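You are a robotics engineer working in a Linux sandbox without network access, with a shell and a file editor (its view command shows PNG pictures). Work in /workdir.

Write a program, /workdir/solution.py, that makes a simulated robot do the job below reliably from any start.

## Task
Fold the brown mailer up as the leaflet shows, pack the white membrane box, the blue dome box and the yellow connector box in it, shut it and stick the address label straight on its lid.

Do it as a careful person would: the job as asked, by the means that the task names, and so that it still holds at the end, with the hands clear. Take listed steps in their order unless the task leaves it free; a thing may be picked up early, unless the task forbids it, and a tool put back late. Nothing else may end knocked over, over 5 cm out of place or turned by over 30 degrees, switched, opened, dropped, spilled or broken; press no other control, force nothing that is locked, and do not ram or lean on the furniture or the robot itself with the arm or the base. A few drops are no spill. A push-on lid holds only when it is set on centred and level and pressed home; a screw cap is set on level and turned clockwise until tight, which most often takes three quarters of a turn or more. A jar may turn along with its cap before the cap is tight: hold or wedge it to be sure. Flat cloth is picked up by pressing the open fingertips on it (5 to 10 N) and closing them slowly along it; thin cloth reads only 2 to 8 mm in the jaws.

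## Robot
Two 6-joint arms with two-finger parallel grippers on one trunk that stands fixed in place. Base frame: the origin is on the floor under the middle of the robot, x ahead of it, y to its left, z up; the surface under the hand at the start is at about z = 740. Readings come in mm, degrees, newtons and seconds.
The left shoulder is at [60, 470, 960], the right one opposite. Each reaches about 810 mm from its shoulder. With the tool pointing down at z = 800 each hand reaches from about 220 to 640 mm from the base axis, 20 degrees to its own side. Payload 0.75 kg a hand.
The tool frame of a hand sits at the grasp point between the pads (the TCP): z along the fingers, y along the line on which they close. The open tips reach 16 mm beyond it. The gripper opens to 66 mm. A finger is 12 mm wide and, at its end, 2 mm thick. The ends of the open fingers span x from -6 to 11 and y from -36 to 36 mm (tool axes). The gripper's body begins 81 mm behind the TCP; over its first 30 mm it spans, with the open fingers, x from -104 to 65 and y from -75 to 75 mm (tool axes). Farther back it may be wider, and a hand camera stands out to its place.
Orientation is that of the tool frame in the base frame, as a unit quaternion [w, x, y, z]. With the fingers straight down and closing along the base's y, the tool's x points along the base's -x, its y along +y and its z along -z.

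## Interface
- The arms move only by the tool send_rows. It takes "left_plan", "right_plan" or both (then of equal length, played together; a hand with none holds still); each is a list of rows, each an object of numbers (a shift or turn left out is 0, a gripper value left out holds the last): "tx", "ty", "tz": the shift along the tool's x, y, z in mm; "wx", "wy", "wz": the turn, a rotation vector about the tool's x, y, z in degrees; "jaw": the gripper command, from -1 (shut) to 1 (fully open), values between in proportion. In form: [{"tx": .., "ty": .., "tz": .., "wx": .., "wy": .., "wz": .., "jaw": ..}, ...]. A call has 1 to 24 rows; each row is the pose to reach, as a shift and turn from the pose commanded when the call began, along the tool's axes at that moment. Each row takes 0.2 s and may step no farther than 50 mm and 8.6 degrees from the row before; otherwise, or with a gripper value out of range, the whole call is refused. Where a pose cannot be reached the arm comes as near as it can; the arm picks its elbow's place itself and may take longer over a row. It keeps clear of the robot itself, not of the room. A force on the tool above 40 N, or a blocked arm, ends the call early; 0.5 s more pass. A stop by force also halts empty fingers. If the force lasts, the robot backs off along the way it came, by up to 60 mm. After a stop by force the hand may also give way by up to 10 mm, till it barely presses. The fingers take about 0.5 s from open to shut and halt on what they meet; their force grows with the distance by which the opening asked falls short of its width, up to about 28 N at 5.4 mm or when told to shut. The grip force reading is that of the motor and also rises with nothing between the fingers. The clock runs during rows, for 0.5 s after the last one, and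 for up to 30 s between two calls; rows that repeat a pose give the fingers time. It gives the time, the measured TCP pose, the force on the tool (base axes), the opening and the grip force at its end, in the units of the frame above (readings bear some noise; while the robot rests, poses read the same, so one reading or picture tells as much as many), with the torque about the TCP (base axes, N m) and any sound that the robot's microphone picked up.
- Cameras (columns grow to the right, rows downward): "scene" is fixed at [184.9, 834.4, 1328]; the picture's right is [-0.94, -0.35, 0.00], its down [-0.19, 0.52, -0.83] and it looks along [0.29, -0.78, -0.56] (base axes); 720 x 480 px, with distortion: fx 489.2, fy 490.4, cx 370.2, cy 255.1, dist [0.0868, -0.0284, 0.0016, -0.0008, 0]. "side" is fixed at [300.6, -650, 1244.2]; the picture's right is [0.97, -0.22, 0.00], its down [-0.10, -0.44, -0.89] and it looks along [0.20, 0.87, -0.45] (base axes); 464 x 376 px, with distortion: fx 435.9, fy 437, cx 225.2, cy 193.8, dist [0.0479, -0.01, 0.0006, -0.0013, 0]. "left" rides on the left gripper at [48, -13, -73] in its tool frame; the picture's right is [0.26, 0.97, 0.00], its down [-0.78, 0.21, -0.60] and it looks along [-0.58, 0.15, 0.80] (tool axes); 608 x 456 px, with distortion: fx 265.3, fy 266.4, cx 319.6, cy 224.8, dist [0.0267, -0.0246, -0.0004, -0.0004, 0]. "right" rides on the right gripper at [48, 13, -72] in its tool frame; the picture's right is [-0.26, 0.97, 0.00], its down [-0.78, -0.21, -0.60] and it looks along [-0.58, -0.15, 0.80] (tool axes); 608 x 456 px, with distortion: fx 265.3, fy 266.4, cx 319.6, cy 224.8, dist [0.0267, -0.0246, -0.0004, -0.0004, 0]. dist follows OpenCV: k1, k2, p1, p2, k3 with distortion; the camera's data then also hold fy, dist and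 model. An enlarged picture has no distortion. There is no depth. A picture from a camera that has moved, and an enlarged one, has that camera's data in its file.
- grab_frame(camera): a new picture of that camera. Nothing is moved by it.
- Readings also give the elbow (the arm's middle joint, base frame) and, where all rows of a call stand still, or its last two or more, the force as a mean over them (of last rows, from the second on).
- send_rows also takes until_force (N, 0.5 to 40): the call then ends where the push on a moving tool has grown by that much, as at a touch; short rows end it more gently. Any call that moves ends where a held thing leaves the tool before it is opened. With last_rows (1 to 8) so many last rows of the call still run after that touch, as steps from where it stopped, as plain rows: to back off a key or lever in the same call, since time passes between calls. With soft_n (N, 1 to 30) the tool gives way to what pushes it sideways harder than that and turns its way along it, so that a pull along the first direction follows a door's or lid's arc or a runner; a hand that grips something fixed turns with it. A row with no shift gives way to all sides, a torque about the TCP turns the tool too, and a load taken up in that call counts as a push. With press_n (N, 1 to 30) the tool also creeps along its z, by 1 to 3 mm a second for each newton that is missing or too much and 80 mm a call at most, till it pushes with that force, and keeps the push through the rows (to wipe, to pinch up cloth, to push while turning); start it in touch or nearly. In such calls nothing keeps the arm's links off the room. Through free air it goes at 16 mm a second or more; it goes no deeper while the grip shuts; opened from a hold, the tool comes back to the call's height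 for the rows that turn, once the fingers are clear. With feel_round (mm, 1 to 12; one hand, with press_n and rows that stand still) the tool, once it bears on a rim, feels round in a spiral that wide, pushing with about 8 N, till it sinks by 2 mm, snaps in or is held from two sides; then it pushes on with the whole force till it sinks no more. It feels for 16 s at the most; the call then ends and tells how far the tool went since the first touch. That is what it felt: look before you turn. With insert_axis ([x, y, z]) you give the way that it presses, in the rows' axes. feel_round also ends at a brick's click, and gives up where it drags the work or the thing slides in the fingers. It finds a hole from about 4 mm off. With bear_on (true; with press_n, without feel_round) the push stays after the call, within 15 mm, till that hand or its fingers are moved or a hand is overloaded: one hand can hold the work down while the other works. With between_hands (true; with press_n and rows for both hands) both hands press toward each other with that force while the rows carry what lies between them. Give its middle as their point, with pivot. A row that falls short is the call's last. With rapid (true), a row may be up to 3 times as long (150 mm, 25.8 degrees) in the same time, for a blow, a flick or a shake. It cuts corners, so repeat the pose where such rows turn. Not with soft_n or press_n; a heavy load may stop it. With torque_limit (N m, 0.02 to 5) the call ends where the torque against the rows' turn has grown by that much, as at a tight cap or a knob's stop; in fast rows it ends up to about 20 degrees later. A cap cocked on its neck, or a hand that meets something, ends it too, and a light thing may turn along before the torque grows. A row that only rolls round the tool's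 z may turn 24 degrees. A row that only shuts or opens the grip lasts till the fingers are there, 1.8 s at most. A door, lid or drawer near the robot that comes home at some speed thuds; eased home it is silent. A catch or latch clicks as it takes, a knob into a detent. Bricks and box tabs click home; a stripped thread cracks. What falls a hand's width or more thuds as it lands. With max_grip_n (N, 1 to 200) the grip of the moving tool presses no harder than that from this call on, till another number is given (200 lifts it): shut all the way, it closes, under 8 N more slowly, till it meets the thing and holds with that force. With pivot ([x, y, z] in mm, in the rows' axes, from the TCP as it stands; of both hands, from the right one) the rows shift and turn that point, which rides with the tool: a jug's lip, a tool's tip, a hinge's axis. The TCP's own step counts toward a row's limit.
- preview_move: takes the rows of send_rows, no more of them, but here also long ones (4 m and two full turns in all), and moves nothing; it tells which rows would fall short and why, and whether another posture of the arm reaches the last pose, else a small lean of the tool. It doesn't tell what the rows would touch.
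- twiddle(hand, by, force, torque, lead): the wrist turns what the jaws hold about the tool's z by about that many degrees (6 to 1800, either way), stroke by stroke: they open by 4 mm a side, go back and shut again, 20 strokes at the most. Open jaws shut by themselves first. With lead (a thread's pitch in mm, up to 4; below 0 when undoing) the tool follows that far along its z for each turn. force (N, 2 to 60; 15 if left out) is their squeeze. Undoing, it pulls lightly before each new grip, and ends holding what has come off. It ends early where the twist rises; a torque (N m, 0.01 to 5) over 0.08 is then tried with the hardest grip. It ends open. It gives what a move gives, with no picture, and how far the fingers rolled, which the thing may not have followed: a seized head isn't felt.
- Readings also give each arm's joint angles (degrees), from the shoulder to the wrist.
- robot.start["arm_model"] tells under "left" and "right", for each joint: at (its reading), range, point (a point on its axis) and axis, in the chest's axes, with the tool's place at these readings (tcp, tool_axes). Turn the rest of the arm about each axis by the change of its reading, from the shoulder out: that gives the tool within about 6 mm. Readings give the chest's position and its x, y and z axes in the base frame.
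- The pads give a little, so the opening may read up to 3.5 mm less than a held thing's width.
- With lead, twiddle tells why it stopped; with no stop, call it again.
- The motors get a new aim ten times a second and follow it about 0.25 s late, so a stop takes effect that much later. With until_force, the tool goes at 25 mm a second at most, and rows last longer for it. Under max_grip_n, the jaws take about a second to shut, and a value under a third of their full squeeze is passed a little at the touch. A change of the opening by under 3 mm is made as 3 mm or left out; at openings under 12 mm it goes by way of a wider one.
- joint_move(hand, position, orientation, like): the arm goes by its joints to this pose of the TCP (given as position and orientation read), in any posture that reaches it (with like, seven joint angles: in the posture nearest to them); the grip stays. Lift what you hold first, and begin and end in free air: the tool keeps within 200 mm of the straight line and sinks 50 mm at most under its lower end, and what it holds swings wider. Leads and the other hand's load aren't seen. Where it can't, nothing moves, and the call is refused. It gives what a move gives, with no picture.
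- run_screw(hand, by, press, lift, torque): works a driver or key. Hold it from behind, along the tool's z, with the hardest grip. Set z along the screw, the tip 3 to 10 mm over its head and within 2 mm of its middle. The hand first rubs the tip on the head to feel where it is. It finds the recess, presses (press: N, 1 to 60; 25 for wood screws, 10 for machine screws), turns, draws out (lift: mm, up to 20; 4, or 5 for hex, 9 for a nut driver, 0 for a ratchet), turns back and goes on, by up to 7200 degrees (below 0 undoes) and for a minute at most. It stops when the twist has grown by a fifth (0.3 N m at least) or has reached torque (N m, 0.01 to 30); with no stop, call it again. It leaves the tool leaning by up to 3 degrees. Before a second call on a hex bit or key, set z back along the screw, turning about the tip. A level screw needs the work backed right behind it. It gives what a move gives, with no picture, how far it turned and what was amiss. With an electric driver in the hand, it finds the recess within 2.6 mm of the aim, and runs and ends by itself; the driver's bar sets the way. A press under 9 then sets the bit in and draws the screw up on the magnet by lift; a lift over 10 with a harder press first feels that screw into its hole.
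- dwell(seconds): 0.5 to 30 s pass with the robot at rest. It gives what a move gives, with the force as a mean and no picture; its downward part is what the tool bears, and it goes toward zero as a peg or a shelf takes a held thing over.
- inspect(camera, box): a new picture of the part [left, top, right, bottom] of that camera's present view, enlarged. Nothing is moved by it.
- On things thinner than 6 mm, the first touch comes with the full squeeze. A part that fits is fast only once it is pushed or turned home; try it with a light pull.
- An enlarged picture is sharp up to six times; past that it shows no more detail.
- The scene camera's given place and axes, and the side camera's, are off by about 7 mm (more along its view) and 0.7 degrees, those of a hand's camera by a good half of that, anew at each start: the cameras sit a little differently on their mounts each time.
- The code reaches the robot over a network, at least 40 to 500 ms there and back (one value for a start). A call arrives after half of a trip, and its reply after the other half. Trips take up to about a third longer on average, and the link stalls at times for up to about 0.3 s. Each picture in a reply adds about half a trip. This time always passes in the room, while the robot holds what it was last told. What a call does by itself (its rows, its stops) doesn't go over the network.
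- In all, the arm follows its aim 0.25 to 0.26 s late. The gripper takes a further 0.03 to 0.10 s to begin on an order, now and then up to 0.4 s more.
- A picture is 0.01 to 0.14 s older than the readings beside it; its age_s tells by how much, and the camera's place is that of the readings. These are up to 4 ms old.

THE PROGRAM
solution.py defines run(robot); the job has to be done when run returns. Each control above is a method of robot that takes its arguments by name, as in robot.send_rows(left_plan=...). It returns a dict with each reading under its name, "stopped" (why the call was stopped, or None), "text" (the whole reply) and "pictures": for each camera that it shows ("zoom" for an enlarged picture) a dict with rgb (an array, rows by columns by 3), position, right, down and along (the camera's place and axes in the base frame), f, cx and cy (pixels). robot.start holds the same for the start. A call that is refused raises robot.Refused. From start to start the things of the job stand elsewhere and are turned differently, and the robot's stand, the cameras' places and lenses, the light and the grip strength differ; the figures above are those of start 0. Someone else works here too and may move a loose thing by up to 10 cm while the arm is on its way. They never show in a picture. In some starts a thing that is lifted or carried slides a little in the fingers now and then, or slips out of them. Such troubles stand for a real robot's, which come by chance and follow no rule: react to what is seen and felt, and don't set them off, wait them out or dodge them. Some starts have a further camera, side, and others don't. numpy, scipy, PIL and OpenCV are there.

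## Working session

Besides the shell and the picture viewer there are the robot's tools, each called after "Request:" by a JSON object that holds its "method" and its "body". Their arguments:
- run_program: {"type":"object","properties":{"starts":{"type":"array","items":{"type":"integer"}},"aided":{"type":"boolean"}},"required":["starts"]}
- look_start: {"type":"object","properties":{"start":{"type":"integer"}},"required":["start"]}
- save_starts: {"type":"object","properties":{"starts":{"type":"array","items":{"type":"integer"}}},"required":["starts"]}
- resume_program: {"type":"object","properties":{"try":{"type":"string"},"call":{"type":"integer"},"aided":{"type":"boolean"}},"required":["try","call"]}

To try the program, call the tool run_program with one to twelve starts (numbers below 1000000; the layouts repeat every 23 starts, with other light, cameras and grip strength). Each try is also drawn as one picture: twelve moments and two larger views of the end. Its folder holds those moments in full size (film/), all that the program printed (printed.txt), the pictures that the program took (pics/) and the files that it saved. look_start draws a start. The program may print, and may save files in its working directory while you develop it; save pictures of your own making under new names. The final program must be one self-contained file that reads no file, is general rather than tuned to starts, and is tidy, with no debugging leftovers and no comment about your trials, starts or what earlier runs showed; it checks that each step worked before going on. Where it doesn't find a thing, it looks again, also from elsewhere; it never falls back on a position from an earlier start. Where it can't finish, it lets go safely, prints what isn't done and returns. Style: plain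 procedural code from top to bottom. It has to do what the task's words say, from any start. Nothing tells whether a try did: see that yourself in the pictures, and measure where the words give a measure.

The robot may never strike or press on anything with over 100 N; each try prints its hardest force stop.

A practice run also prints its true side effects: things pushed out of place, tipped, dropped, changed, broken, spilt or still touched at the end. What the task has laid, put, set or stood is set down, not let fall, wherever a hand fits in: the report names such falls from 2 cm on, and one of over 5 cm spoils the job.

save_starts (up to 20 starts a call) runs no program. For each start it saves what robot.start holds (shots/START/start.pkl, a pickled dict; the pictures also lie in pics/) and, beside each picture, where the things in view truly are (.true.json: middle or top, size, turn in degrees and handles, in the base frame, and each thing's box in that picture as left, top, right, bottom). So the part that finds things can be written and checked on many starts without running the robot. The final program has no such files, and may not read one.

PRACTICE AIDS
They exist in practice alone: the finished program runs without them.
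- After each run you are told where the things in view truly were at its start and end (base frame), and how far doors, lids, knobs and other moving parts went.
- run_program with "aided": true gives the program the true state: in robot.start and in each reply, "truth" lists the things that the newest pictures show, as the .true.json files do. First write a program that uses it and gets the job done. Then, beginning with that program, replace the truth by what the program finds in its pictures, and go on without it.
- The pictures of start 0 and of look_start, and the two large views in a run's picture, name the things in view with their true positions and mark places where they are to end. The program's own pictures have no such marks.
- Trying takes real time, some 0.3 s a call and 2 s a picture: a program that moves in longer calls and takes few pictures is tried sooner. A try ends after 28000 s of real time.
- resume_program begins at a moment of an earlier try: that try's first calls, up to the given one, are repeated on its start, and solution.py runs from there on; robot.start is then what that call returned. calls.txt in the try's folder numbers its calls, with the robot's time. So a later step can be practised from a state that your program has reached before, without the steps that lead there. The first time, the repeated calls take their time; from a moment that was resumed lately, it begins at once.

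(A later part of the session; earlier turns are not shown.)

```bash
cd /workdir; cat src/1_arm.py | sed -n 120,330p; sed -n 333,382p src/3_job.py
```

```text
def forward(h, q):
    return links(h, q)[2] @ TIP


def reach(h, T):
    """From the shoulder to the wrist."""
    return apply(T @ inv(TIP), (0, 0, -WRIST)) - SHOULDER[h]


def inverse(h, T, near=np.zeros(6)):
    w, a, b = reach(h, T), norm(UPPER_ARM), FOREARM
    d = min(norm(w), a + b - 1e-6)
    at_shoulder = np.degrees(np.arccos((a * a + d * d - b * b) / (2 * a * d)))
    at_elbow = np.degrees(np.arccos((a * a + b * b - d * d) / (2 * a * b)))
    shoulder = heading((w[2], norm(w[:2]))) - at_shoulder - CRANK
    elbow = 180 - at_elbow + CRANK
    R = (rot(z=heading(w)) @ rot(y=shoulder + elbow - 90)).T @ T[:3, :3] @ rot(y=-90)
    q = np.r_[heading(w), shoulder, elbow, Rotation.from_matrix(R).as_euler('XYX', degrees=True)]
    q[[0, 3, 5]] *= SIDE[h]
    return near + wrap(q - near)


def give(h, q, force):
    """How far the joints yield to a force at the finger ends."""
    p = forward(h, q)[:3, 3]
    levers = np.array([forward(h, q + d)[:3, 3] - p for d in np.eye(6) * .01]) / np.radians(10)
    return np.degrees(levers @ force / STIFFNESS)


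def sag(h, q):
    """How far the joints yield to the arm's own weight."""
    upper, fore = sin(q[1] + CRANK), sin(q[1] + q[2])
    return np.r_[0, .75 * upper + .55 * fore, .6 * fore, give(h, q, (0, 0, -3))[3:5], 0]


def joints(h):
    w, x, y, z = S['reply'][h + '_orientation']
    T = pose(S['reply'][h + '_position'], Rotation.from_quat((x, y, z, w)).as_matrix())
    return inverse(h, T @ TIP, np.delete(S['reply'][h + '_joint angles'], 2))


def opening(h):
    return S['reply'][h + '_gripper_width']


def tip(h):
    """Where the hand truly is."""
    return forward(h, joints(h) + S['offset'][h])


def aim(h, T):
    """The TCP command under which the hand rests at a pose, and its joint angles there."""
    q = inverse(h, T, joints(h)) - S['offset'][h]
    return forward(h, q - sag(h, q)) @ inv(TIP), q


def anchor(h):
    """Command the hand's goal outright, so that its commanded pose is known."""
    C, q = aim(h, S['goal'][h])
    x, y, z, w = Rotation.from_matrix(C[:3, :3]).as_quat().tolist()
    with suppress(S['robot'].Refused):
        S['reply'] = S['robot'].joint_move(hand=h, position=C[:3, 3].tolist(), orientation=[w, x, y, z],
                                           like=np.insert(q, 2, 0).tolist())
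        S['command'][h] = C
        S['adrift'].discard(h)


def reckon_command(h):
    """Tell a hand's commanded pose from its readings, after rows that were not played out."""
    q = joints(h)
    S['command'][h] = forward(h, q - sag(h, q) - give(h, q, S['reply'][h + '_contact_force'])) @ inv(TIP)
    S['adrift'].add(h)


def row(start, end):
    D = inv(start) @ end
    return dict(zip(('tx', 'ty', 'tz', 'wx', 'wy', 'wz'), np.r_[D[:3, 3], turn_of(D)].tolist()))


def possible(h, goals):
    reply = S['robot'].preview_move(**{h + '_plan': [row(S['command'][h], aim(h, T)[0]) for T in goals]})
    return 'short by' not in reply['text']


def span(A, B, shift, turn):
    return max(norm((B - A)[:3, 3]) / shift, norm(turn_of(inv(A) @ B)) / turn)


def commands(h, path, push, ramp):
    """TCP commands that take the soft arm along the path while its push grows to the given one."""
    before, S['push'][h] = S['push'][h], push
    last, found = joints(h), []
    if norm(before) > 5:
        last = inverse(h, S['goal'][h], last) - S['offset'][h]
    for k, T in enumerate(path, 1):
        q = inverse(h, T, last) - S['offset'][h]
        S['way'][h] = np.clip(S['way'][h] * (norm(push) <= 5) + (q - last) / .12, -1, 1)
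        force = before + (push - before) * min(k / ramp, 1)
        found.append(forward(h, q - sag(h, q) + FRICTION * S['way'][h] + give(h, q, force)) @ inv(TIP))
        last = q
    S['goal'][h] = path[-1]
    return found


def note(reply):
    """Keep the newest readings, and count the clicks that are heard."""
    S['reply'] = reply
    S['clicks'] += 'click' in str(reply.get('heard'))
    return reply


def send(**arguments):
    """Send rows, and tell why they were not played out, if so."""
    try:
        reply = note(S['robot'].send_rows(**arguments))
    except S['robot'].Refused as refusal:
        return str(refusal)
    return reply['stopped'] or next((f'{key}: {reply[key]}' for key in reply if 'out of reach' in key), None)


def play(paths, jaws, pushes, jolts=0, **options):
    """Send each hand along its path, a pose a row; its opening and push go evenly to the given ones."""
    n = max(map(len, paths.values()))
    pushes = {h: np.array(pushes.get(h, S['push'][h]), float) for h in paths}
    total = n + any(norm(push) > 5 for push in pushes.values())
    plans = {h: commands(h, path + path[-1:] * (total - len(path)), pushes[h], n) for h, path in paths.items()}
    widths = {h: np.interp(np.arange(total) + 1, [0, n], [opening(h), jaws[h]]) for h in jaws}
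    for first in range(0, total, 24):
        rows, rapid = {}, False
        for h, plan in plans.items():
            start, rows[h + '_plan'] = S['command'][h], []
            for k, C in enumerate(plan[first:first + 24], first):
                jaw = {'jaw': float(np.clip(widths[h][k] / 33 - 1, -1, 1))} if h in jaws else {}
                rows[h + '_plan'].append({**row(start, C), **jaw})
                rapid |= bool(span(S['command'][h], C, 49, 8.5) > 1)
                S['command'][h] = C
        why = send(**rows, **options, rapid=rapid)
        if not why:
            continue
        short = [float(mm) for mm in re.findall(r'short by ([\d.]+) mm', why)]
        for h in paths if short else HANDS:
            reckon_command(h)
        if short and max(short) <= 10:
            continue
        # Card that folds between the jaws reads as a lost hold, and card that slips off them as a blow.
        near = all(norm((S['goal'][h] - tip(h))[:, 3]) < 35 for h in paths)
        jolt = 'force' in why and (near or total > n) and jolts < 2
        if jolt or 'held thing' in why:
            at = re.search(r'row (\d+)', why)
            done = first + (int(at.group(1)) - 1 if at else 23)
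            rest = {h: paths[h][done:] or paths[h][-1:] if h in paths else [S['goal'][h]] for h in HANDS}
            return play(rest, jaws, {h: (1 - .15 * jolt) * push for h, push in pushes.items()}, jolts + jolt)
        for h in HANDS:
            S['goal'][h], S['push'][h] = tip(h), np.zeros(3)
        raise Trouble(why)


def line(h, goals, speed=200, turn=60):
    """Poses, one a row, that lead through the goals at the given speeds."""
    goals = [S['goal'][h]] + goals
    times = np.cumsum([0] + [span(A, B, speed, turn) + 1e-6 for A, B in zip(goals, goals[1:])])
    n = int(np.ceil(times[-1] / .2))
    places = np.interp(np.arange(1, n + 1) / n * times[-1], times, np.arange(len(goals))) - 1e-9
    return [mix(goals[int(a)], goals[int(a) + 1], a % 1) for a in places]


def step(h, path, jaw=None, push=None, grip=None):
    """Play a path with one hand."""
    play({h: path}, {} if jaw is None else {h: jaw}, {} if push is None else {h: push},
         **({'max_grip_n': grip} if grip else {}))


def move(h, *goals, speed=200, turn=60, **how):
    step(h, line(h, list(goals), speed, turn), **how)


def swing(h, T, *then, **how):
    """Go through free air to a pose that may be turned far, the way round that the wrist allows."""
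    if h in S['adrift']:
        anchor(h)
    A = S['goal'][h]
    a, b = inverse(h, A, joints(h)), inverse(h, T)
    way = [pose((A + f * (T - A))[:3, 3], forward(h, a + f * (b - a))[:3, :3]) for f in np.arange(1, 13) / 12]
    move(h, *way, *then, speed=250, turn=100, **how)


def wait(seconds):
    note(S['robot'].dwell(seconds=seconds))
def back_wall():
    """Lead the back wall over by the tuck flap and press it down so far that it springs back upright."""
    def lead(wall, lid=0, tuck=None):
        tuck = np.interp(wall, (0, 90, 150), (90, 8, -8)) if tuck is None else tuck
        return on(LEFT, 'tuck', {'back': wall, 'lid': lid, 'tuck': tuck}, (25, 195, 0), Y)

    def holder(*p):
        return at(RIGHT, p, (.4, -.31, 1), (-1, -.08, 0))

    def presser(wall, lid):
        return at(RIGHT, spot('lid', {'back': wall, 'lid': lid}, (25, 108, -3)), (.5, 0, 1), -X)

    seize('tuck', EDGES['tuck'])
    S[MAILER] = flat(350, 135, -90)
    move(LEFT, astride(EDGES['tuck'], 0, 6, 0, 0), speed=120)
    look()
    swing(RIGHT, holder(150, -25, 130))
    bear(RIGHT, holder(76, -26, 3), 18)
    for part in ((10, 25), (40, 55, 70), (85, 100), (110, 117)):
        move(LEFT, *map(lead, part), speed=70, push=force(0, -2 * sin(part[-1]), 2 * cos(part[-1]) - 2))
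    play({LEFT: [lead(117)], RIGHT: [up(S['goal'][RIGHT], z) for z in (2, 8)]}, {}, {LEFT: -3 * Z, RIGHT: SLACK})
    move(RIGHT, holder(140, -30, 50), holder(200, -25, 110))
    S[MAILER] = mix(S[MAILER], flat(418, 100, -90), .4)
    move(LEFT, lead(128), lead(135), speed=70)
    S[MAILER] = flat(418, 100, -90)
    S['angles'].update(back=138, lid=26, tuck=-20)
    move(LEFT, lead(135, 10, -10), lead(138, 26, -20), speed=70)
    look()

    swing(RIGHT, at(RIGHT, (150, 40, 130), (.42, 0, 1), -X))
    move(RIGHT, up(presser(138, 26), 60), up(presser(138, 26), 8))
    for wall, lid, newtons in ((141, 22, 12), (146, 17, 20), (150, 12, 21), (152, 10, 19), (152, 10, 16)):
        T = presser(wall, lid)
        if wall > 141:  # the ears, which meet the side flaps, yield slowly
            T[2, 3] = max(T[2, 3], tip(RIGHT)[2, 3] - 3.5)
        play({RIGHT: [mix(S['goal'][RIGHT], T, f) for f in (.3, .6, .8, 1, 1)],
              LEFT: [lead(wall, lid, 144 - wall - lid)]}, {}, {RIGHT: force(0, -newtons / 10, -newtons), LEFT: SLACK})
    wait(2)
    S['angles'].update({'back': 135, 'lid': 0, 'tuck': 0, 'left back ear': -35, 'right back ear': -35})
    play({RIGHT: line(RIGHT, [presser(150, 0), presser(138, 0), up(presser(138, 0), 10)], 25),
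          LEFT: line(LEFT, [lead(150, 0, -10), lead(140, 0, -8), lead(135, 0, -6)], 45)}, {}, {RIGHT: SLACK, LEFT: -Z})
    move(RIGHT, up(presser(135, 0), 60), at(RIGHT, (200, 30, 130), (.42, 0, 1), -X))
    S['angles'].update(back=86, tuck=20)
    move(LEFT, *map(lead, (120, 108, 96, 87)), speed=100, push=SLACK)  # past upright, its ears would scrape
    stay(LEFT, jaw=40)
    move(LEFT, back(lead(87), 60), at(LEFT, (120, -40, 240), (.1, -.1, 1), -Y))
    look({'back': 80, 'tuck': 30})
    if S['angles']['back'] < 75:
        raise Trouble('the back wall springs back')
```

```bash
cd /workdir; for d in runs/122_* runs/120_* runs/112_*; do b=$(grep -m1 "draw.*LOOK\|prise.*LOOK" $d/out.txt | sed 's/.*was \([^ ]*\) .*/\1/'); e=$(awk '/== fold the front wall up/,/== crease the right/' $d/full.txt | grep -E "fold_ear:[0-9]+>send" | sed -n '2p;3p' | sed 's/.*send:[0-9]* //; s/w0\/[0-9]* //' | cut -c1-62 | tr '\n' '|'); echo "${d#runs/} $b $e"; done; sed -n 1,53p src/2_sight.py; grep -n "^FINGER\|^GRIPPER" -A3 src/*.py
```

```text
122_start82 4.3,-3.3,-0.6 r116,29,22 e-2,-3,-2  rbe=47|r59,38,25 e-1,2,1 359,138,741,-89,0 back=80 rbe=164|
122_start92 7.8,1.0,-0.3 r120,36,22 e4,6,-3 354,135,742,-90,0 rbe=34|r96,85,24 e36,48,0 F0,-15,4 375,156,743,-75,1 front=84 rbe=36 |
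120_start2013 2.9,2.3,0.7 r119,33,20 e2,1,-5 F5,4,-3 358,132,742,-91,0 rbe=40|r92,82,25 e32,45,1 F0,-16,4 379,152,745,-76,2 front=84 rbe=48 |
120_start2014 5.1,-2.8,-0.5 r115,27,21 e-1,-3,-3  rbe=51|r59,36,26 e-1,-0,2  back=80 rbe=164|
120_start2015 -4.5,-2.0,-0.1 r115,29,22 e-3,-4,-3  rbe=47|r60,39,25 e0,2,1 F-3,-7,2 366,135,742,-89,0 back=81 rbe=165|
120_start2016 -0.4,-0.5,0.4 r117,30,21 e-0,-2,-4  rbe=46|r59,37,25 e-1,0,1 364,135,742,-89,0 back=81 rbe=161|
120_start2017 -0.0,-4.5,-0.6 r115,26,20 e-1,-4,-5 361,137,741,-90,0 rbe=52|r59,38,26 e-1,1,2 362,137,742,-89,0 back=80 rbe=162|
120_start2018 -4.0,-6.6,-0.2 r117,30,23 e-1,-3,-2  rbe=46|r59,36,25 e-1,-0,1 F-3,-7,1 365,134,742,-89,0 back=82 rbe=160|
120_start2020 7.2,1.8,0.3 r116,29,21 e-1,-3,-3  rbe=46|r59,37,25 e-1,0,1  back=79 rbe=165|
120_start2021 -3.1,2.2,0.2 r116,28,22 e-1,-3,-2  rbe=46|r58,36,26 e-2,-1,2  back=78 rbe=164|
120_start2022 -0.7,2.3,0.2 r115,29,21 e-1,-2,-4 363,133,742,-91,0 rbe=45|r57,35,26 e-2,-1,2 363,133,741,-91,0 back=79 rbe=166|
120_start2023 -1.6,-0.6,0.3 r117,30,21 e-1,-2,-3  rbe=45|r60,37,25 e-0,1,1 364,135,742,-90,0 back=81 rbe=164|
120_start69 7.5,-0.1,-0.3 r117,29,23 e0,-2,-1  rbe=47|r59,36,26 e-0,-1,2 356,135,742,-89,0 back=81 rbe=161|
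120_start72 -5.6,2.4,0.4 r117,32,21 e-1,-1,-3  rbe=43|r91,82,24 e31,45,0 F-1,-16,4 388,151,744,-77,2 front=84 rbe=46|
112_start46 10.1,2.2,-1.3 r118,32,22 e1,1,-2 F6,3,-3 355,135,742,-90,0 front=81 rbe=45|r93,82,25 e33,46,1 F1,-16,4 376,156,744,-74,1 front=85 lo=2 rb|
112_start51 -4.8,2.3,-0.1 r116,29,22 e-1,-2,-3 F5,4,-4 364,133,742,-90,0 rbe=46|r59,37,25 e-1,0,1 365,134,742,-90,0 back=81 rbe=163|
112_start52 1.8,-3.7,-0.7 r115,30,23 e-2,-3,-1  rbe=46|r59,38,26 e-1,1,3 F-3,-7,2 361,138,742,-90,0 back=80 rbe=163|
112_start53 -2.0,-1.5,-0.2 r116,29,20 e-2,-4,-4 362,135,742,-90,0 rbe=43|r58,35,26 e-2,-1,2  back=80 rbe=165|
112_start58 2.6,2.0,0.5 r116,30,22 e-0,-1,-3  rbe=43|r60,35,25 e0,-1,1 359,132,741,-90,0 back=79 rbe=162|
112_start60 -4.8,-0.3,-0.4 r119,35,22 e2,4,-3 364,131,742,-90,0 rbe=36|r94,85,25 e34,48,1 F0,-16,4 385,151,744,-75,2 front=84 ro=-6 r|
112_start62 -2.1,-1.8,-0.4 r116,30,21 e-1,-1,-3  rbe=43|r59,36,24 e-1,-0,0  back=80 rbe=164|
112_start64 -0.7,-5.7,-0.8 r119,31,21 e2,-0,-3 362,139,742,-90,0 rbe=41|r59,36,27 e-1,-0,3 362,139,741,-90,0 back=80 rbe=163|
112_start65 5.1,1.5,0.2 r116,29,21 e-1,-2,-3 356,131,742,-91,0 rbe=43|r58,36,26 e-2,-0,2 356,131,741,-91,0 back=79 rbe=164|
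112_start66 -3.5,1.8,0.1 r116,27,20 e-0,-4,-4 364,133,742,-91,0 rbe=45|r58,36,25 e-2,-0,1 364,133,741,-91,0 back=78 rbe=165|
112_start67 -0.6,1.5,0.1 r119,33,22 e1,0,-2 364,135,742,-91,0 rbe=39|r61,38,25 e1,2,1 366,136,742,-90,0 back=83 rbe=161|
112_start68 -0.1,-0.8,0.3 r115,27,21 e-1,-2,-3  rbe=53|r59,36,26 e-1,-1,2  back=80 rbe=159|
# ---------------------------------------------------------------- the things

def mirrored(outline):
    return [(-x, y) for x, y in outline[::-1]]


def mailer_panels():
    """Each panel's parent, a point on its crease, the crease's axis and its outline in the flat blank."""
    middle = {
        'base': (None, 0, [(93.2, -48.5), (93.2, 48.5)]),
        'front': ('base', -48.5, [(2, -86.5), (8, -90), (11, -97.5), (89.8, -97.5), (89.8, -48.5)]),
        'back': ('base', 48.5, [(89.8, 48.5), (89.8, 97.5)]),
        'lid': ('back', 97.5, [(82, 97.5), (82, 191)]),
        'tuck': ('lid', 191, [(77, 191), (77, 211), (76, 217), (72, 225), (64, 231), (57, 232.6)])}
    sides = {
        'front ear': ('front', 89.8, [(89.8, -95.5), (108.5, -94.5), (133.5, -79.5), (133.5, -55.5),
                                      (130, -51), (89.8, -51)]),
        'back ear': ('back', 89.8, [(89.8, 51), (130, 51), (133.5, 55.5), (133.5, 78.5), (108.5, 94), (89.8, 95)]),
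        'wing': ('lid', 82, [(82, 100), (88, 101), (94, 104), (103, 112), (113, 126), (121, 139.5),
                             (121, 169.5), (82, 183.5)]),
        'outer': ('base', 93.2, [(93.2, -49.7), (142.2, -49.7), (142.2, 49.7), (93.2, 49.7)]),
        'top': ('outer', 142.2, [(142.2, -45.7), (149, -45.7), (149, 45.7), (142.2, 45.7)]),
        'inner': ('top', 149, [(149, -45.7), (195, -42.7), (195, -10), (198, -8), (198, 8), (195, 10),
                               (195, 42.7), (149, 45.7)])}
    panels = {name: (parent, (0, y, 1.5), (np.sign(y), 0), half + mirrored(half))
              for name, (parent, y, half) in middle.items()}
    for (name, (parent, x, outline)), h in itertools.product(sides.items(), HANDS):
        panels[f'{h} {name}'] = (parent if parent in middle else f'{h} {parent}', (SIDE[h] * x, 0, 1.5),
                                 (0, -SIDE[h]), outline if h == RIGHT else mirrored(outline))
    return panels


def shape(panels, thickness, colour, gap):
    """A model: its panels, and points along their rims with the way out and the panel's number."""
    rim = []
    for number, (_, _, _, outline) in enumerate(panels.values()):
        for a, b in zip(np.array(outline, float), np.roll(outline, -1, 0)):
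            n = max(round(norm(b - a) / gap), 1)
            dx, dy = unit(b - a)
            rim += [(*(a + (b - a) * (k + .5) / n), 0, dy, -dx, 0, number) for k in range(n)]
    rim = np.array(rim)
    return dict(panels=panels, thickness=thickness, colour=colour,
                rim=rim[:, :3], out=rim[:, 3:6], part=rim[:, 6].astype(int))


def block(length, width, height, colour):
    half = [(length / 2, -width / 2), (length / 2, width / 2)]
    return dict(shape({'base': (None, None, None, half + mirrored(half))}, height, colour, 2.5),
                length=length, width=width)


MAILER, LABEL = 'mailer', 'label'
BLUE, YELLOW, WHITE = BOXES = ('blue box', 'yellow box', 'white box')
src/2_sight.py:75:FINGER = np.r_[corners((-4, 13), (-3, 5), (20,)), corners((-22, 31), (-1, 30), (-45, -72))]
src/2_sight.py:76:GRIPPER = [corners((-30, 30), (-80, 80), (-72, -100)), corners((-120, -35), (-28, 28), (-90, -140)),
src/2_sight.py-77-           corners((-42, 35), (-35, 35), (-96, -235))]
src/2_sight.py-78-PLAY = .7  # pixels by which the play in the joints shifts a view
src/2_sight.py-79-CELL = 4  # of the map of the table
```

```bash
cd /workdir; for d in runs/122_* runs/120_* runs/112_*; do for s in right left; do e=$(awk "/== crease the $s side/{f=1;n=0} f&&n++>=8&&n<=11" $d/full.txt | sed 's/.*send:[0-9]* //; s/ F[-0-9,]*//; s/ [0-9]*,[0-9]*,74[0-9],[-0-9]*,[0-9]*//; s/ [rl][fb]e=[0-9]*//g; s/ e[-0-9,]*//; s/\/[0-9]*//; s/  */ /g' | tr '\n' '|'); echo "${d#runs/*_start} $e"; done; done | sort -k2.1,2.1 -s | cut -c1-130
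```

```text
82 r101,-7,45 w2 ri=8 ro=82 rt=-3|r125,-13,37 w5 ro=53 rt=43|r144,-8,6 w2 ro=4 rt=92|
82 l-101,-7,47 w2 li=8 lo=80 lt=-2|l-130,-8,33 w3 li=6 lo=42 lt=55|l-142,-8,7 w3 li=4 lo=5 lt=96|
92 r101,-7,46 w2 ri=7 ro=83 rt=-4|r127,-11,36 w4 ri=5 ro=52 rt=47|r144,-7,5 w2 ro=5 rt=94|
92 
2013 r102,-4,46 w2 ri=7 ro=83 rt=-4|r125,-12,40 w4 ro=57 rt=40|r146,-7,7 w2 ro=6 rt=92|
2013 l-100,-7,47 w2 li=8 lo=82 lt=-3|l-129,-8,33 w3 li=4 lo=42 lt=57|l-142,-8,8 w2 li=1 lo=5 lt=97|
2014 r102,-4,48 w2 ri=8 ro=82 rt=-4|r131,-7,34 w3 ri=7 ro=43 rt=53|r144,-8,9 w2 ro=8 rt=91|
2014 l-101,-7,47 w2 li=7 lo=81 lt=-3|l-130,-6,33 w3 li=5 lo=40 lt=58|l-143,-6,8 w2 lo=6 lt=95|
2015 r99,-6,46 w2 ri=8 ro=82 rt=-4|r127,-10,35 w5 ro=48 rt=49|r143,-9,7 w2 ro=4 rt=93|
2015 l-101,-6,47 w2 li=8 lo=82 lt=-3|l-130,-6,34 w4 li=6 lo=43 lt=55|l-143,-6,8 w2 lo=6 lt=94|
2016 r99,-6,47 w2 ri=8 ro=83 rt=-4|r128,-9,35 w3 ri=4 ro=46 rt=53|r143,-9,7 w3 ri=1 ro=6 rt=97|
2016 l-101,-6,47 w2 li=8 lo=82 lt=-4|l-131,-6,33 w3 li=4 lo=42 lt=57|l-142,-6,8 w3 li=2 lo=7 lt=96|
2017 r103,-4,47 w2 ri=8 ro=81 rt=-3|r125,-10,40 w5 ro=56 rt=40|r144,-4,9 w2 ro=5 rt=91|
2017 l-100,-7,47 w2 li=8 lo=82 lt=-3|l-128,-7,34 w4 li=4 lo=45 lt=54|l-142,-8,7 w3 li=0 lo=5 lt=99|
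2018 r101,-6,46 w2 ri=8 ro=82 rt=-3|r129,-7,35 w5 ri=11 ro=45 rt=48|r144,-8,7 w2 ri=8 ro=4 rt=92|
2018 l-101,-7,47 w2 li=8 lo=81 lt=-2|l-130,-7,33 w5 li=10 lo=41 lt=54|l-143,-7,6 w3 lo=2 lt=93|
2020 r102,-6,46 w3 ri=8 ro=83 rt=-5|r130,-7,35 w4 ro=46 rt=50|r146,-6,7 w3 ro=6 rt=93|
2020 l-102,-8,46 w2 li=8 lo=79 lt=-1|l-129,-9,33 w4 li=5 lo=44 lt=55|l-143,-9,7 w2 lo=5 lt=93|
2021 r100,-5,46 w2 ri=8 ro=82 rt=-3|r129,-8,33 w4 ro=44 rt=52|r143,-8,6 w2 ro=5 rt=93|
2021 l-100,-7,46 w2 li=8 lo=80 lt=-2|l-128,-9,34 w5 lo=43 lt=54|l-142,-8,7 w2 lo=4 lt=92|
2022 r102,-4,47 w2 ri=8 ro=81 rt=-3|r128,-9,36 w4 ri=6 ro=48 rt=50|r145,-7,6 w2 ro=3 rt=94|
2022 l-100,-6,47 w2 li=8 lo=80 lt=-2|l-129,-7,33 w3 li=5 lo=41 lt=56|l-141,-7,9 w2 li=3 lo=7 lt=94|
2023 r102,-5,47 w2 ri=7 ro=82 rt=-3|r128,-8,37 w4 ri=4 ro=48 rt=50|r144,-8,7 w2 ro=4 rt=96|
2023 l-102,-7,46 w2 li=8 lo=78|l-129,-9,32 w4 li=3 lo=40 lt=59|l-140,-9,7 w3 li=1 lo=5 lt=98|
69 r102,-5,47 w2 ri=7 ro=85 rt=-5|r130,-8,35 w3 ri=5 ro=48 rt=50|r145,-7,8 w3 ro=7 rt=95|
69 l-102,-7,47 w2 li=8 lo=83 lt=-4|l-130,-7,34 w4 li=5 lo=44 lt=54|l-144,-7,7 w2 lo=5 lt=94|
72 r102,-5,46 w2 ri=7 ro=84 rt=-5|r127,-9,38 w4 ri=5 ro=53 rt=45|r147,-6,5 w2 ri=3 ro=2 rt=98|
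72 l-100,-7,47 w2 li=8 lo=81 lt=-4|l-129,-7,33 w3 li=4 lo=41 lt=57|l-141,-7,8 w3 li=2 lo=5 lt=97|
46 r103,-5,45 w2 ri=8 ro=84 rt=-4|r122,-12,40 w4 ri=9 ro=62 rt=33|r147,-7,6 w2 ri=7 ro=5 rt=94|
46 l-101,-7,47 w2 li=7 lo=83 lt=-4|l-132,-6,32 w4 li=5 lo=40 lt=59|l-144,-6,7 w2 lo=3 lt=95|
51 r102,-4,46 w2 ri=8 ro=82 rt=-4|r128,-7,36 w5 ro=47 rt=50|r145,-6,6 w2 ro=3 rt=94|
51 l-102,-7,46 w2 li=8 lo=81 lt=-3|l-130,-8,32 w4 li=4 lo=43 lt=56|l-143,-9,4 w2 li=1 lo=3 lt=100|
52 r101,-6,46 w2 ri=8 ro=80 rt=-2|r126,-12,36 w5 ri=6 ro=48 rt=49|r143,-9,6 w2 ro=3 rt=94|
52 l-102,-5,47 w2 li=8 lo=81 lt=-3|l-129,-8,35 w4 li=4 lo=44 lt=55|l-143,-8,8 w2 li=0 lo=5 lt=99|
53 r100,-5,48 w2 ri=8 ro=82 rt=-4|r128,-10,35 w4 ri=4 ro=46 rt=53|r143,-8,7 w2 ri=8 ro=4 rt=93|
53 l-102,-6,46 w3 li=8 lo=80 lt=-2|l-129,-6,33 w4 li=4 lo=41 lt=58|l-143,-7,7 w2 li=6 lo=4 lt=94|
58 r101,-5,47 w2 ri=8 ro=80 rt=-2|r127,-11,35 w3 ri=4 ro=46 rt=52|r142,-10,7 w2 ro=5 rt=97|
58 l-101,-7,47 w2 li=8 lo=80 lt=-2|l-130,-7,33 w3 li=3 lo=41 lt=58|l-141,-6,7 w2 li=1 lo=6 lt=97|
60 r101,-5,46 w3 ri=8 ro=84 rt=-5|r127,-8,38 w5 ro=52 rt=46|r147,-7,7 w2 ro=4 rt=93|
60 l-101,-6,48 w3 li=8 lo=80 lt=-1|l-130,-6,33 w3 li=4 lo=41 lt=58|l-141,-6,9 w3 li=1 lo=7 lt=96|
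62 r101,-4,47 w2 ri=8 ro=82 rt=-3|r130,-7,34 w4 ro=43 rt=53|r144,-7,6 w3 ri=7 ro=4 rt=95|
62 l-101,-5,47 w2 li=8 lo=78|l-128,-6,33 w3 lo=40 lt=55|l-140,-6,8 w3 lo=6 lt=92|
64 r101,-6,47 w2 ri=8 ro=82 rt=-3|r127,-9,37 w4 ro=48 rt=49|r145,-8,5 w2 li=43 ro=2 rt=94|
64 l-101,-8,47 w2 li=8 lo=81 lt=-2|l-129,-7,34 w4 lo=42 lt=56|l-143,-7,8 w2 lo=4 lt=92|
65 r101,-5,46 w2 ri=8 ro=79|r129,-9,33 w3 ro=42 rt=53|r142,-8,8 w3 ro=7 rt=91|
65 l-100,-8,47 w2 li=7 lo=83 lt=-4|l-130,-7,33 w4 lo=42 lt=56|l-144,-7,7 w2 lo=4 lt=94|
66 r101,-5,45 w2 ri=8 ro=80 rt=-2|r128,-9,34 w4 ri=5 ro=47 rt=50|r144,-9,6 w2 ri=8 ro=5 rt=91|
66 l-101,-7,47 w3 li=9 lo=80 lt=-2|l-129,-7,33 w4 li=6 lo=40 lt=57|l-141,-8,7 w3 lo=5 lt=94|
67 r100,-6,47 w3 ri=8 ro=82 rt=-3|r128,-8,34 w4 ri=5 ro=45 rt=53|r143,-7,7 w2 ri=7 ro=4 rt=93|
67 l-101,-6,47 w2 li=8 lo=80 lt=-2|l-130,-7,33 w4 li=5 lo=42 lt=57|l-143,-7,7 w2 li=7 lo=4 lt=93|
68 r102,-5,46 w2 ri=8 ro=83 rt=-4|r130,-6,35 w4 ro=45 rt=51|r145,-6,7 w2 ro=6 rt=92|
68 l-102,-7,47 w2 li=8 lo=80 lt=-2|l-130,-7,33 w4 lo=42 lt=54|l-143,-7,6 w2 li=10 lo=3 lt=92|
```

```bash
cd /workdir; awk '$1>=318 && $1<=346' runs/121_start92/calls.txt | tr '\n' ';'; echo; awk '$1>=360 && $1<=384' runs/122_start92/calls.txt | tr '\n' ';'; echo; cat > tmp/c.py <<'E'
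import cv2,numpy as np
ims=[cv2.imread(f) for f in ['/workdir/runs/121_start92/pics/346_right.png','/workdir/runs/121_start92/pics/367_right.png','/workdir/runs/121_start92/pics/378_left.png','/workdir/runs/122_start92/v364.png','/workdir/runs/122_start92/v383.png','/workdir/runs/122_start92/v394.png']]
cv2.imwrite('/workdir/tmp/a.png',np.vstack([np.hstack(ims[:3]),np.hstack(ims[3:])]))
E
python3 tmp/c.py
```

```text
318 417.1 s send_rows;319 419.8 s dwell;320 421.0 s send_rows;321 422.2 s send_rows;322 423.2 s send_rows;323 426.8 s send_rows;324 426.9 s grab_frame;325 427.1 s grab_frame;326 428.6 s send_rows;327 429.9 s send_rows;328 431.4 s send_rows;329 432.2 s send_rows;330 433.2 s send_rows;331 434.4 s send_rows;332 435.9 s send_rows;333 437.7 s send_rows;334 438.7 s send_rows;335 440.4 s send_rows;336 440.5 s grab_frame;337 440.6 s grab_frame;338 441.9 s send_rows;339 444.4 s send_rows;340 446.3 s send_rows;341 448.3 s send_rows;342 451.4 s dwell;343 452.4 s send_rows;344 453.7 s send_rows;345 455.0 s send_rows;346 455.1 s grab_frame;
360 471.2 s send_rows;361 472.4 s send_rows;362 473.9 s send_rows;363 474.0 s grab_frame;364 474.1 s grab_frame;365 475.3 s send_rows;366 476.6 s send_rows;367 478.4 s send_rows;368 480.8 s send_rows;369 482.3 s send_rows;370 483.6 s send_rows;371 485.2 s send_rows;372 486.8 s send_rows;373 488.3 s send_rows;374 489.5 s send_rows;375 493.1 s dwell;376 494.8 s send_rows;377 497.4 s dwell;378 498.6 s send_rows;379 499.6 s send_rows;380 500.7 s send_rows;381 504.3 s send_rows;382 504.4 s grab_frame;383 504.6 s grab_frame;384 506.0 s send_rows;
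```

View /workdir/tmp/a.png

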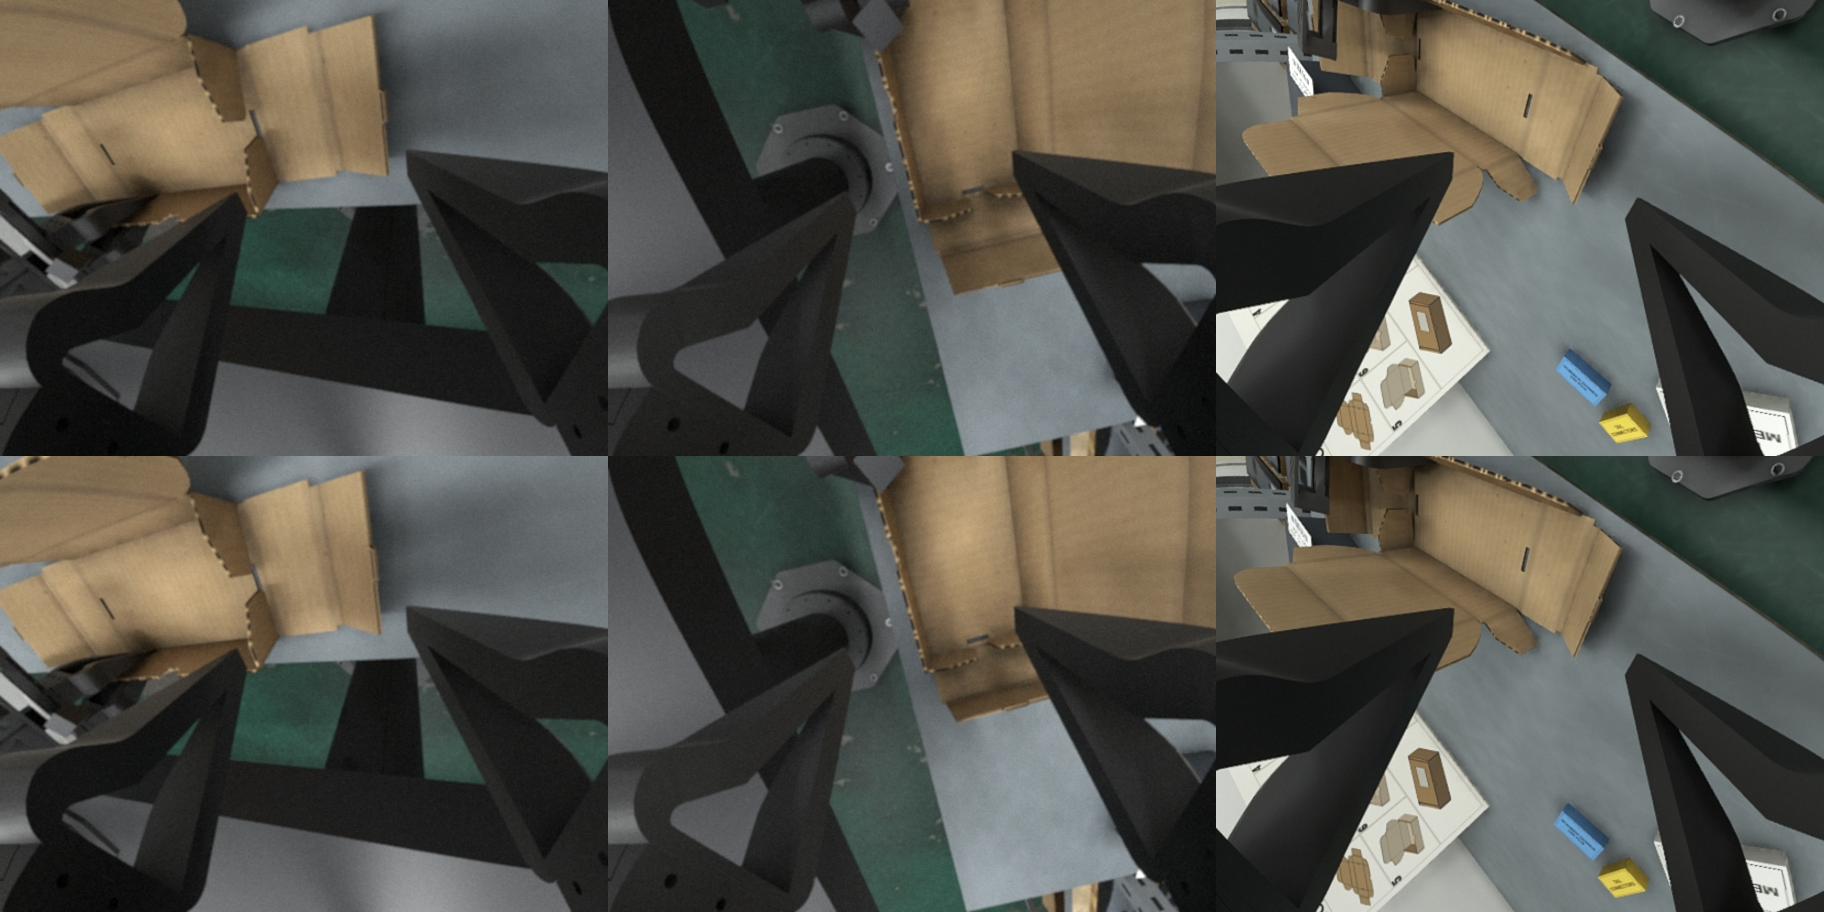

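```bash
cd /workdir; for d in runs/122_* runs/120_* runs/11[0-9]_* runs/10[5-9]_*; do [ -f $d/full.txt ] || continue; e=$(awk '/== shut the lid/,/== lay the label/' $d/full.txt | grep -E "tuck_in:[0-9]+>send|shut:[0-9]+>send" | tail -n +5 | head -7 | sed 's/.*send:[0-9]* l[-0-9,]* //; s/ F[-0-9,]*//; s/ \([0-9]*\),[0-9]*,74[0-9],[-0-9]*,[0-9]*/ x\1/; s/ [rl][a-z]e*=[0-9]*//g; s/ back=[0-9]*//; s/ front=/ f/; s/^e[-0-9,]* //; s/lid=/L/; s/tuck=/T/; s/  */ /g' | tr '\n' '|'); [ -n "$e" ] && echo "${d#runs/*_start} $e"; done | cut -c1-150
```

```text
82 w42/0 T106|w27/1 L-19 T113|w27/3 L-6 T119|w28/4 L25|w28/4 x362 L60 T115|w28/4 x364 L74 T111|w34/1 x367 T101|
2013 w40/0 T108|w26/1 L-19 T114|w27/4 L-5 T119|w27/4 x362 L27|w27/4 x362 L58 T116|w27/4 x363 L74 T113|w34/0 x367 T101|
2014 w40/0 T106|w27/1 L-18 T112|w27/3 L-5 T118|w27/4 L25|w28/4 x363 L60 T115|w27/4 x367 L75 T103|w33/0 x368 T101|
2015 w42/0 T106|w26/1 L-20 T113|w27/3 L-5 T119|w27/4 x366 L26 T123|w28/4 x367 L59 T121|w28/4 x369 L74 T116|w34/1 x373 T101|
2017 w42/0 T105|w26/1 L-19 T110|w26/2 L-2 T114|w27/4 L27|w27/4 x367 L61 T107|w26/2 x371 L75 T101|w33/0 |
2020 w40/0 x357 T108|w26/1 L-19 T112|w27/3 L-5 T120|w27/4 L26|w27/3 x359 L59|w27/4 x360 L73 T117|w34/1 x365 T101|
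2022 w42/1 T107|w26/1 L-20 T113|w27/2 L-6 T119|w27/4 x365 L24|w27/4 x366 L58 T118|w27/4 x368 L73 T114|w33/0 x371 L74 T101|
69 w41/1 T108|w27/1 L-21 T115|w27/3 L-5 T118|w28/4 x361 L24 T123|w28/4 x362 L60 T118|w28/5 x365 L75 T113|w34/0 x368 T101|
72 w42/0 T111|w27/2 L-19 T115|w27/3 x367 L-5 T118|w28/4 x368 L25|w28/4 x369 L60 T114|w28/4 x372 L74 T110|w34/0 x373 T101|
23 w40/0 T106|w27/2 L-18 T113|w27/3 L-5 T120|#591 799 tuck_in:1488>send:221 r190,-40,146 e0,-0,-4 w36/0 |w28/4 L26|w28/4 x358 L56|w27/3 x359 L76 T107|
28 w42/0 T102|w26/1 L-20 T113|w27/3 L-6 T120|#599 833 tuck_in:1488>send:221 r188,-38,148 e-2,2,-2 w36/0 |w27/4 L25|w27/4 x372 L56 T118|w27/8 x373 L63 
29 w42/1 T108|w26/0 L-20 T114|w27/3 L-4 T116|#583 736 tuck_in:1488>send:221 r190,-36,150 e0,4,-0 w36/0 |w28/4 L28 T119|w28/4 x361 L58 T117|w27/2 x363 
31 w42/0 T107|w27/1 L-19 T114|w27/3 L-5 T118|#639 791 tuck_in:1488>send:221 r190,-39,149 e0,1,-1 w36/0 |w28/4 L26|w27/4 x355 L54|w28/4 x356 L63 T113 S
35 w41/0 T109|w27/1 L-19 T115|w28/3 L-5 T118|#603 960 tuck_in:1488>send:221 r187,-39,150 e-3,1,-0 w36/0 |w28/4 L25|w28/5 x363 L57 T116|w28/4 x364 L75 
37 w42/0 T106|w26/2 L-20 T112|w27/3 L-5 T118|#636 841 tuck_in:1488>send:221 r189,-40,151 e-1,-0,1 w36/0 |w27/4 L24 T120|w27/4 x368 L55|w27/4 x370 L76 
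41 w42/0 T109|w27/1 L-20 T116|w27/3 L-6 T120|#634 907 tuck_in:1488>send:221 r192,-39,149 e2,1,-1 w36/0 |w27/4 L23|w28/4 x367 L55 T123|w28/4 x368 L75 T
43 w40/0 x378 T106|w26/1 L-20 T114|w27/2 x378 L-7 T119|#616 777 tuck_in:1488>send:221 r188,-38,150 e-2,2,0 w36/0 |w27/5 L23|w27/4 x380 L57 T121|w27/5 
44 w42/0 T103|w27/2 L-18 T110|w27/3 L-6 T121|#596 850 tuck_in:1488>send:221 r189,-39,149 e-1,1,-1 w36/0 |w28/2 L26 T125|w28/5 L56|w28/4 x370 L72 T120 
45 w42/0 T105|w26/1 L-19 T112|w27/3 L-5 T118|#604 839 tuck_in:1488>send:221 r191,-41,150 e1,-1,0 w36/0 |w28/4 L25|w28/4 x365 L56|w28/3 x368 L76 T105|
24 w42/0 T108|w26/1 L-19 T114|w26/3 L-4 T118|#619 769 tuck_in:1503>send:228 r191,-38,149 e1,2,-1 w36/0 |w27/4 L26 T120|w27/5 x361 L60 T116|w27/4 x363 
25 w42/0 T107|w27/2 L-19 T116|w27/3 L-6 T122|#641 875 tuck_in:1503>send:228 r190,-38,151 e-0,2,1 w36/0 |w28/3 L25|w28/4 x363 L61 T118|w28/4 x364 L75 T
26 w40/0 x367 T109|w26/2 L-18 T114|w27/3 L-5 T119|#621 769 tuck_in:1503>send:228 r189,-37,148 e-1,3,-2 w36/0 |w27/4 L26 T122|w20/7 L61 T139|w27/5 x368
27 w40/0 T110|w27/1 L-18 T114|w28/3 L-4 T117|#650 836 tuck_in:1503>send:228 r191,-39,149 e1,1,-1 w36/0 |w28/4 x367 L27|w28/4 x369 L61 T110|w27/1 x373 
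30 w41/0 L-28 T107|w26/1 L-20 T113|w26/2 L-5 T120|#630 921 tuck_in:1503>send:228 r189,-39,149 e-1,1,-1 w36/0 |w27/4 x363 L26|w27/4 x365 L61 T119|w27/4
32 w42/1 T105|w27/1 L-20 T111|w27/2 L-5 T120|#615 885 tuck_in:1503>send:228 r191,-37,148 e1,3,-2 w36/0 |w27/4 L26|w27/4 L58|w28/4 x362 L74 T117|
33 w42/0 T106|w26/2 L-19 T115|w27/4 L-6 T121|#621 859 tuck_in:1503>send:228 r190,-38,149 e-0,2,-1 w36/0 |w20/6 x361 L26 T139|w29/4 x362 L58 T125|w28/4
34 w42/0 T107|w26/1 L-19 T113|w27/3 L-5 T118|#647 824 tuck_in:1503>send:228 r190,-39,150 e-0,1,0 w36/0 |w28/2 x366 L28|w28/3 x367 L60 T114|w28/3 x368 
36 w40/0 T108|w26/1 L-19 T115|w27/3 L-5 T119|#663 830 tuck_in:1503>send:228 r190,-38,148 e-0,2,-2 w36/0 |w26/5 x355 L25 T128|w26/4 L59 T125|w26/4 x356
40 w42/0 L-28 T111|w27/1 L-18 T116|w28/3 L-4 T118|#659 992 tuck_in:1503>send:228 r190,-38,149 e0,2,-1 w36/0 |w28/4 x364 L27|w28/4 x364 L61 T115|w28/4 
54 w42/0 T107|w27/1 L-19 T111|w27/3 L-4 T116|#604 735 tuck_in:1503>send:228 r189,-40,149 e-1,-0,-1 w36/0 |w28/4 L26 T119|w28/4 x360 L60 T116|w27/4 x36
61 w42/0 T111|w27/1 L-19 T117|w28/3 L-5|#624 819 tuck_in:1503>send:228 r190,-39,151 e-0,1,1 w36/0 |w28/3 L26|w28/4 x361 L61 T111|w28/3 x365 L74 T104|
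46 w42/0 T110|w27/1 L-19 T114|w28/2 L-5 T119|#664 922 tuck_in:1527>send:228 r190,-39,150 e-0,1,0 w36/0 |w28/4 L26|w28/4 x358 L59 T116|w28/3 x362 L75 T
51 w42/0 T106|w27/1 L-18 T109|w28/3 L-3 T114|#620 794 tuck_in:1527>send:228 r189,-40,151 e-1,0,1 w36/0 x367|w28/4 L27|w28/4 x369 L61 T109|w27/1 x374 L
52 w40/0 L-31 T107|w26/1 L-22 T113|w27/3 L-6 T118|#645 939 tuck_in:1527>send:228 r190,-38,150 e0,2,0 w36/0 |w27/4 L26 T121|w27/5 x362 L60 T117|w28/5 x
58 w42/0 T107|w27/1 L-18 T114|w27/3 L-6 T120|#626 776 tuck_in:1527>send:228 r191,-38,149 e1,2,-1 w36/0 |w28/4 L26 T124|w28/4 L60 T122|w28/5 x362 L74 T
60 w42/1 T106|w27/1 L-20 T113|w28/4 L-5 T116|#651 831 tuck_in:1527>send:228 r190,-38,148 e0,2,-2 w36/0 |w28/4 L26 T118|w28/4 x373 L60 T114|w28/4 x376 
62 w41/0 T97|w26/1 L-22 T100|w26/1 L-3 T104|#606 844 tuck_in:1527>send:228 r193,-46,135 e3,-6,-15 w36/0 |w27/2 x349 L24 T111|w28/1 x364 L61 T85|w27/0 
64 w42/0 T110|w26/1 L-19 T115|w27/3 L-6 T120|#616 854 tuck_in:1527>send:228 r190,-39,149 e0,1,-1 w36/0 |w27/4 L26|w28/3 x363 L61 T114 STOP l5 held|w28
65 w40/0 T107|w27/1 x359 L-18 T114|w28/3 L-6 T120|#654 832 tuck_in:1527>send:228 r190,-40,150 e-0,0,-0 w36/0 |w28/4 x360 L26|w28/4 L60 T118|w28/4 x362
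66 w42/0 T109|w26/1 L-19 T115|w27/3 L-6 T122|#654 801 tuck_in:1527>send:228 r189,-41,150 e-1,-1,0 w36/0 |w27/4 x368 L26 T124|w27/4 L60 T121|w28/8 x369
67 w40/0 T111|w26/1 L-20 T116|w27/3 L-8 T121|#622 1094 tuck_in:1527>send:228 r188,-40,150 e-2,-0,-0 w36/0 |w27/4 L24 T126|w27/4 x363 L59|w27/4 x364 L7
```

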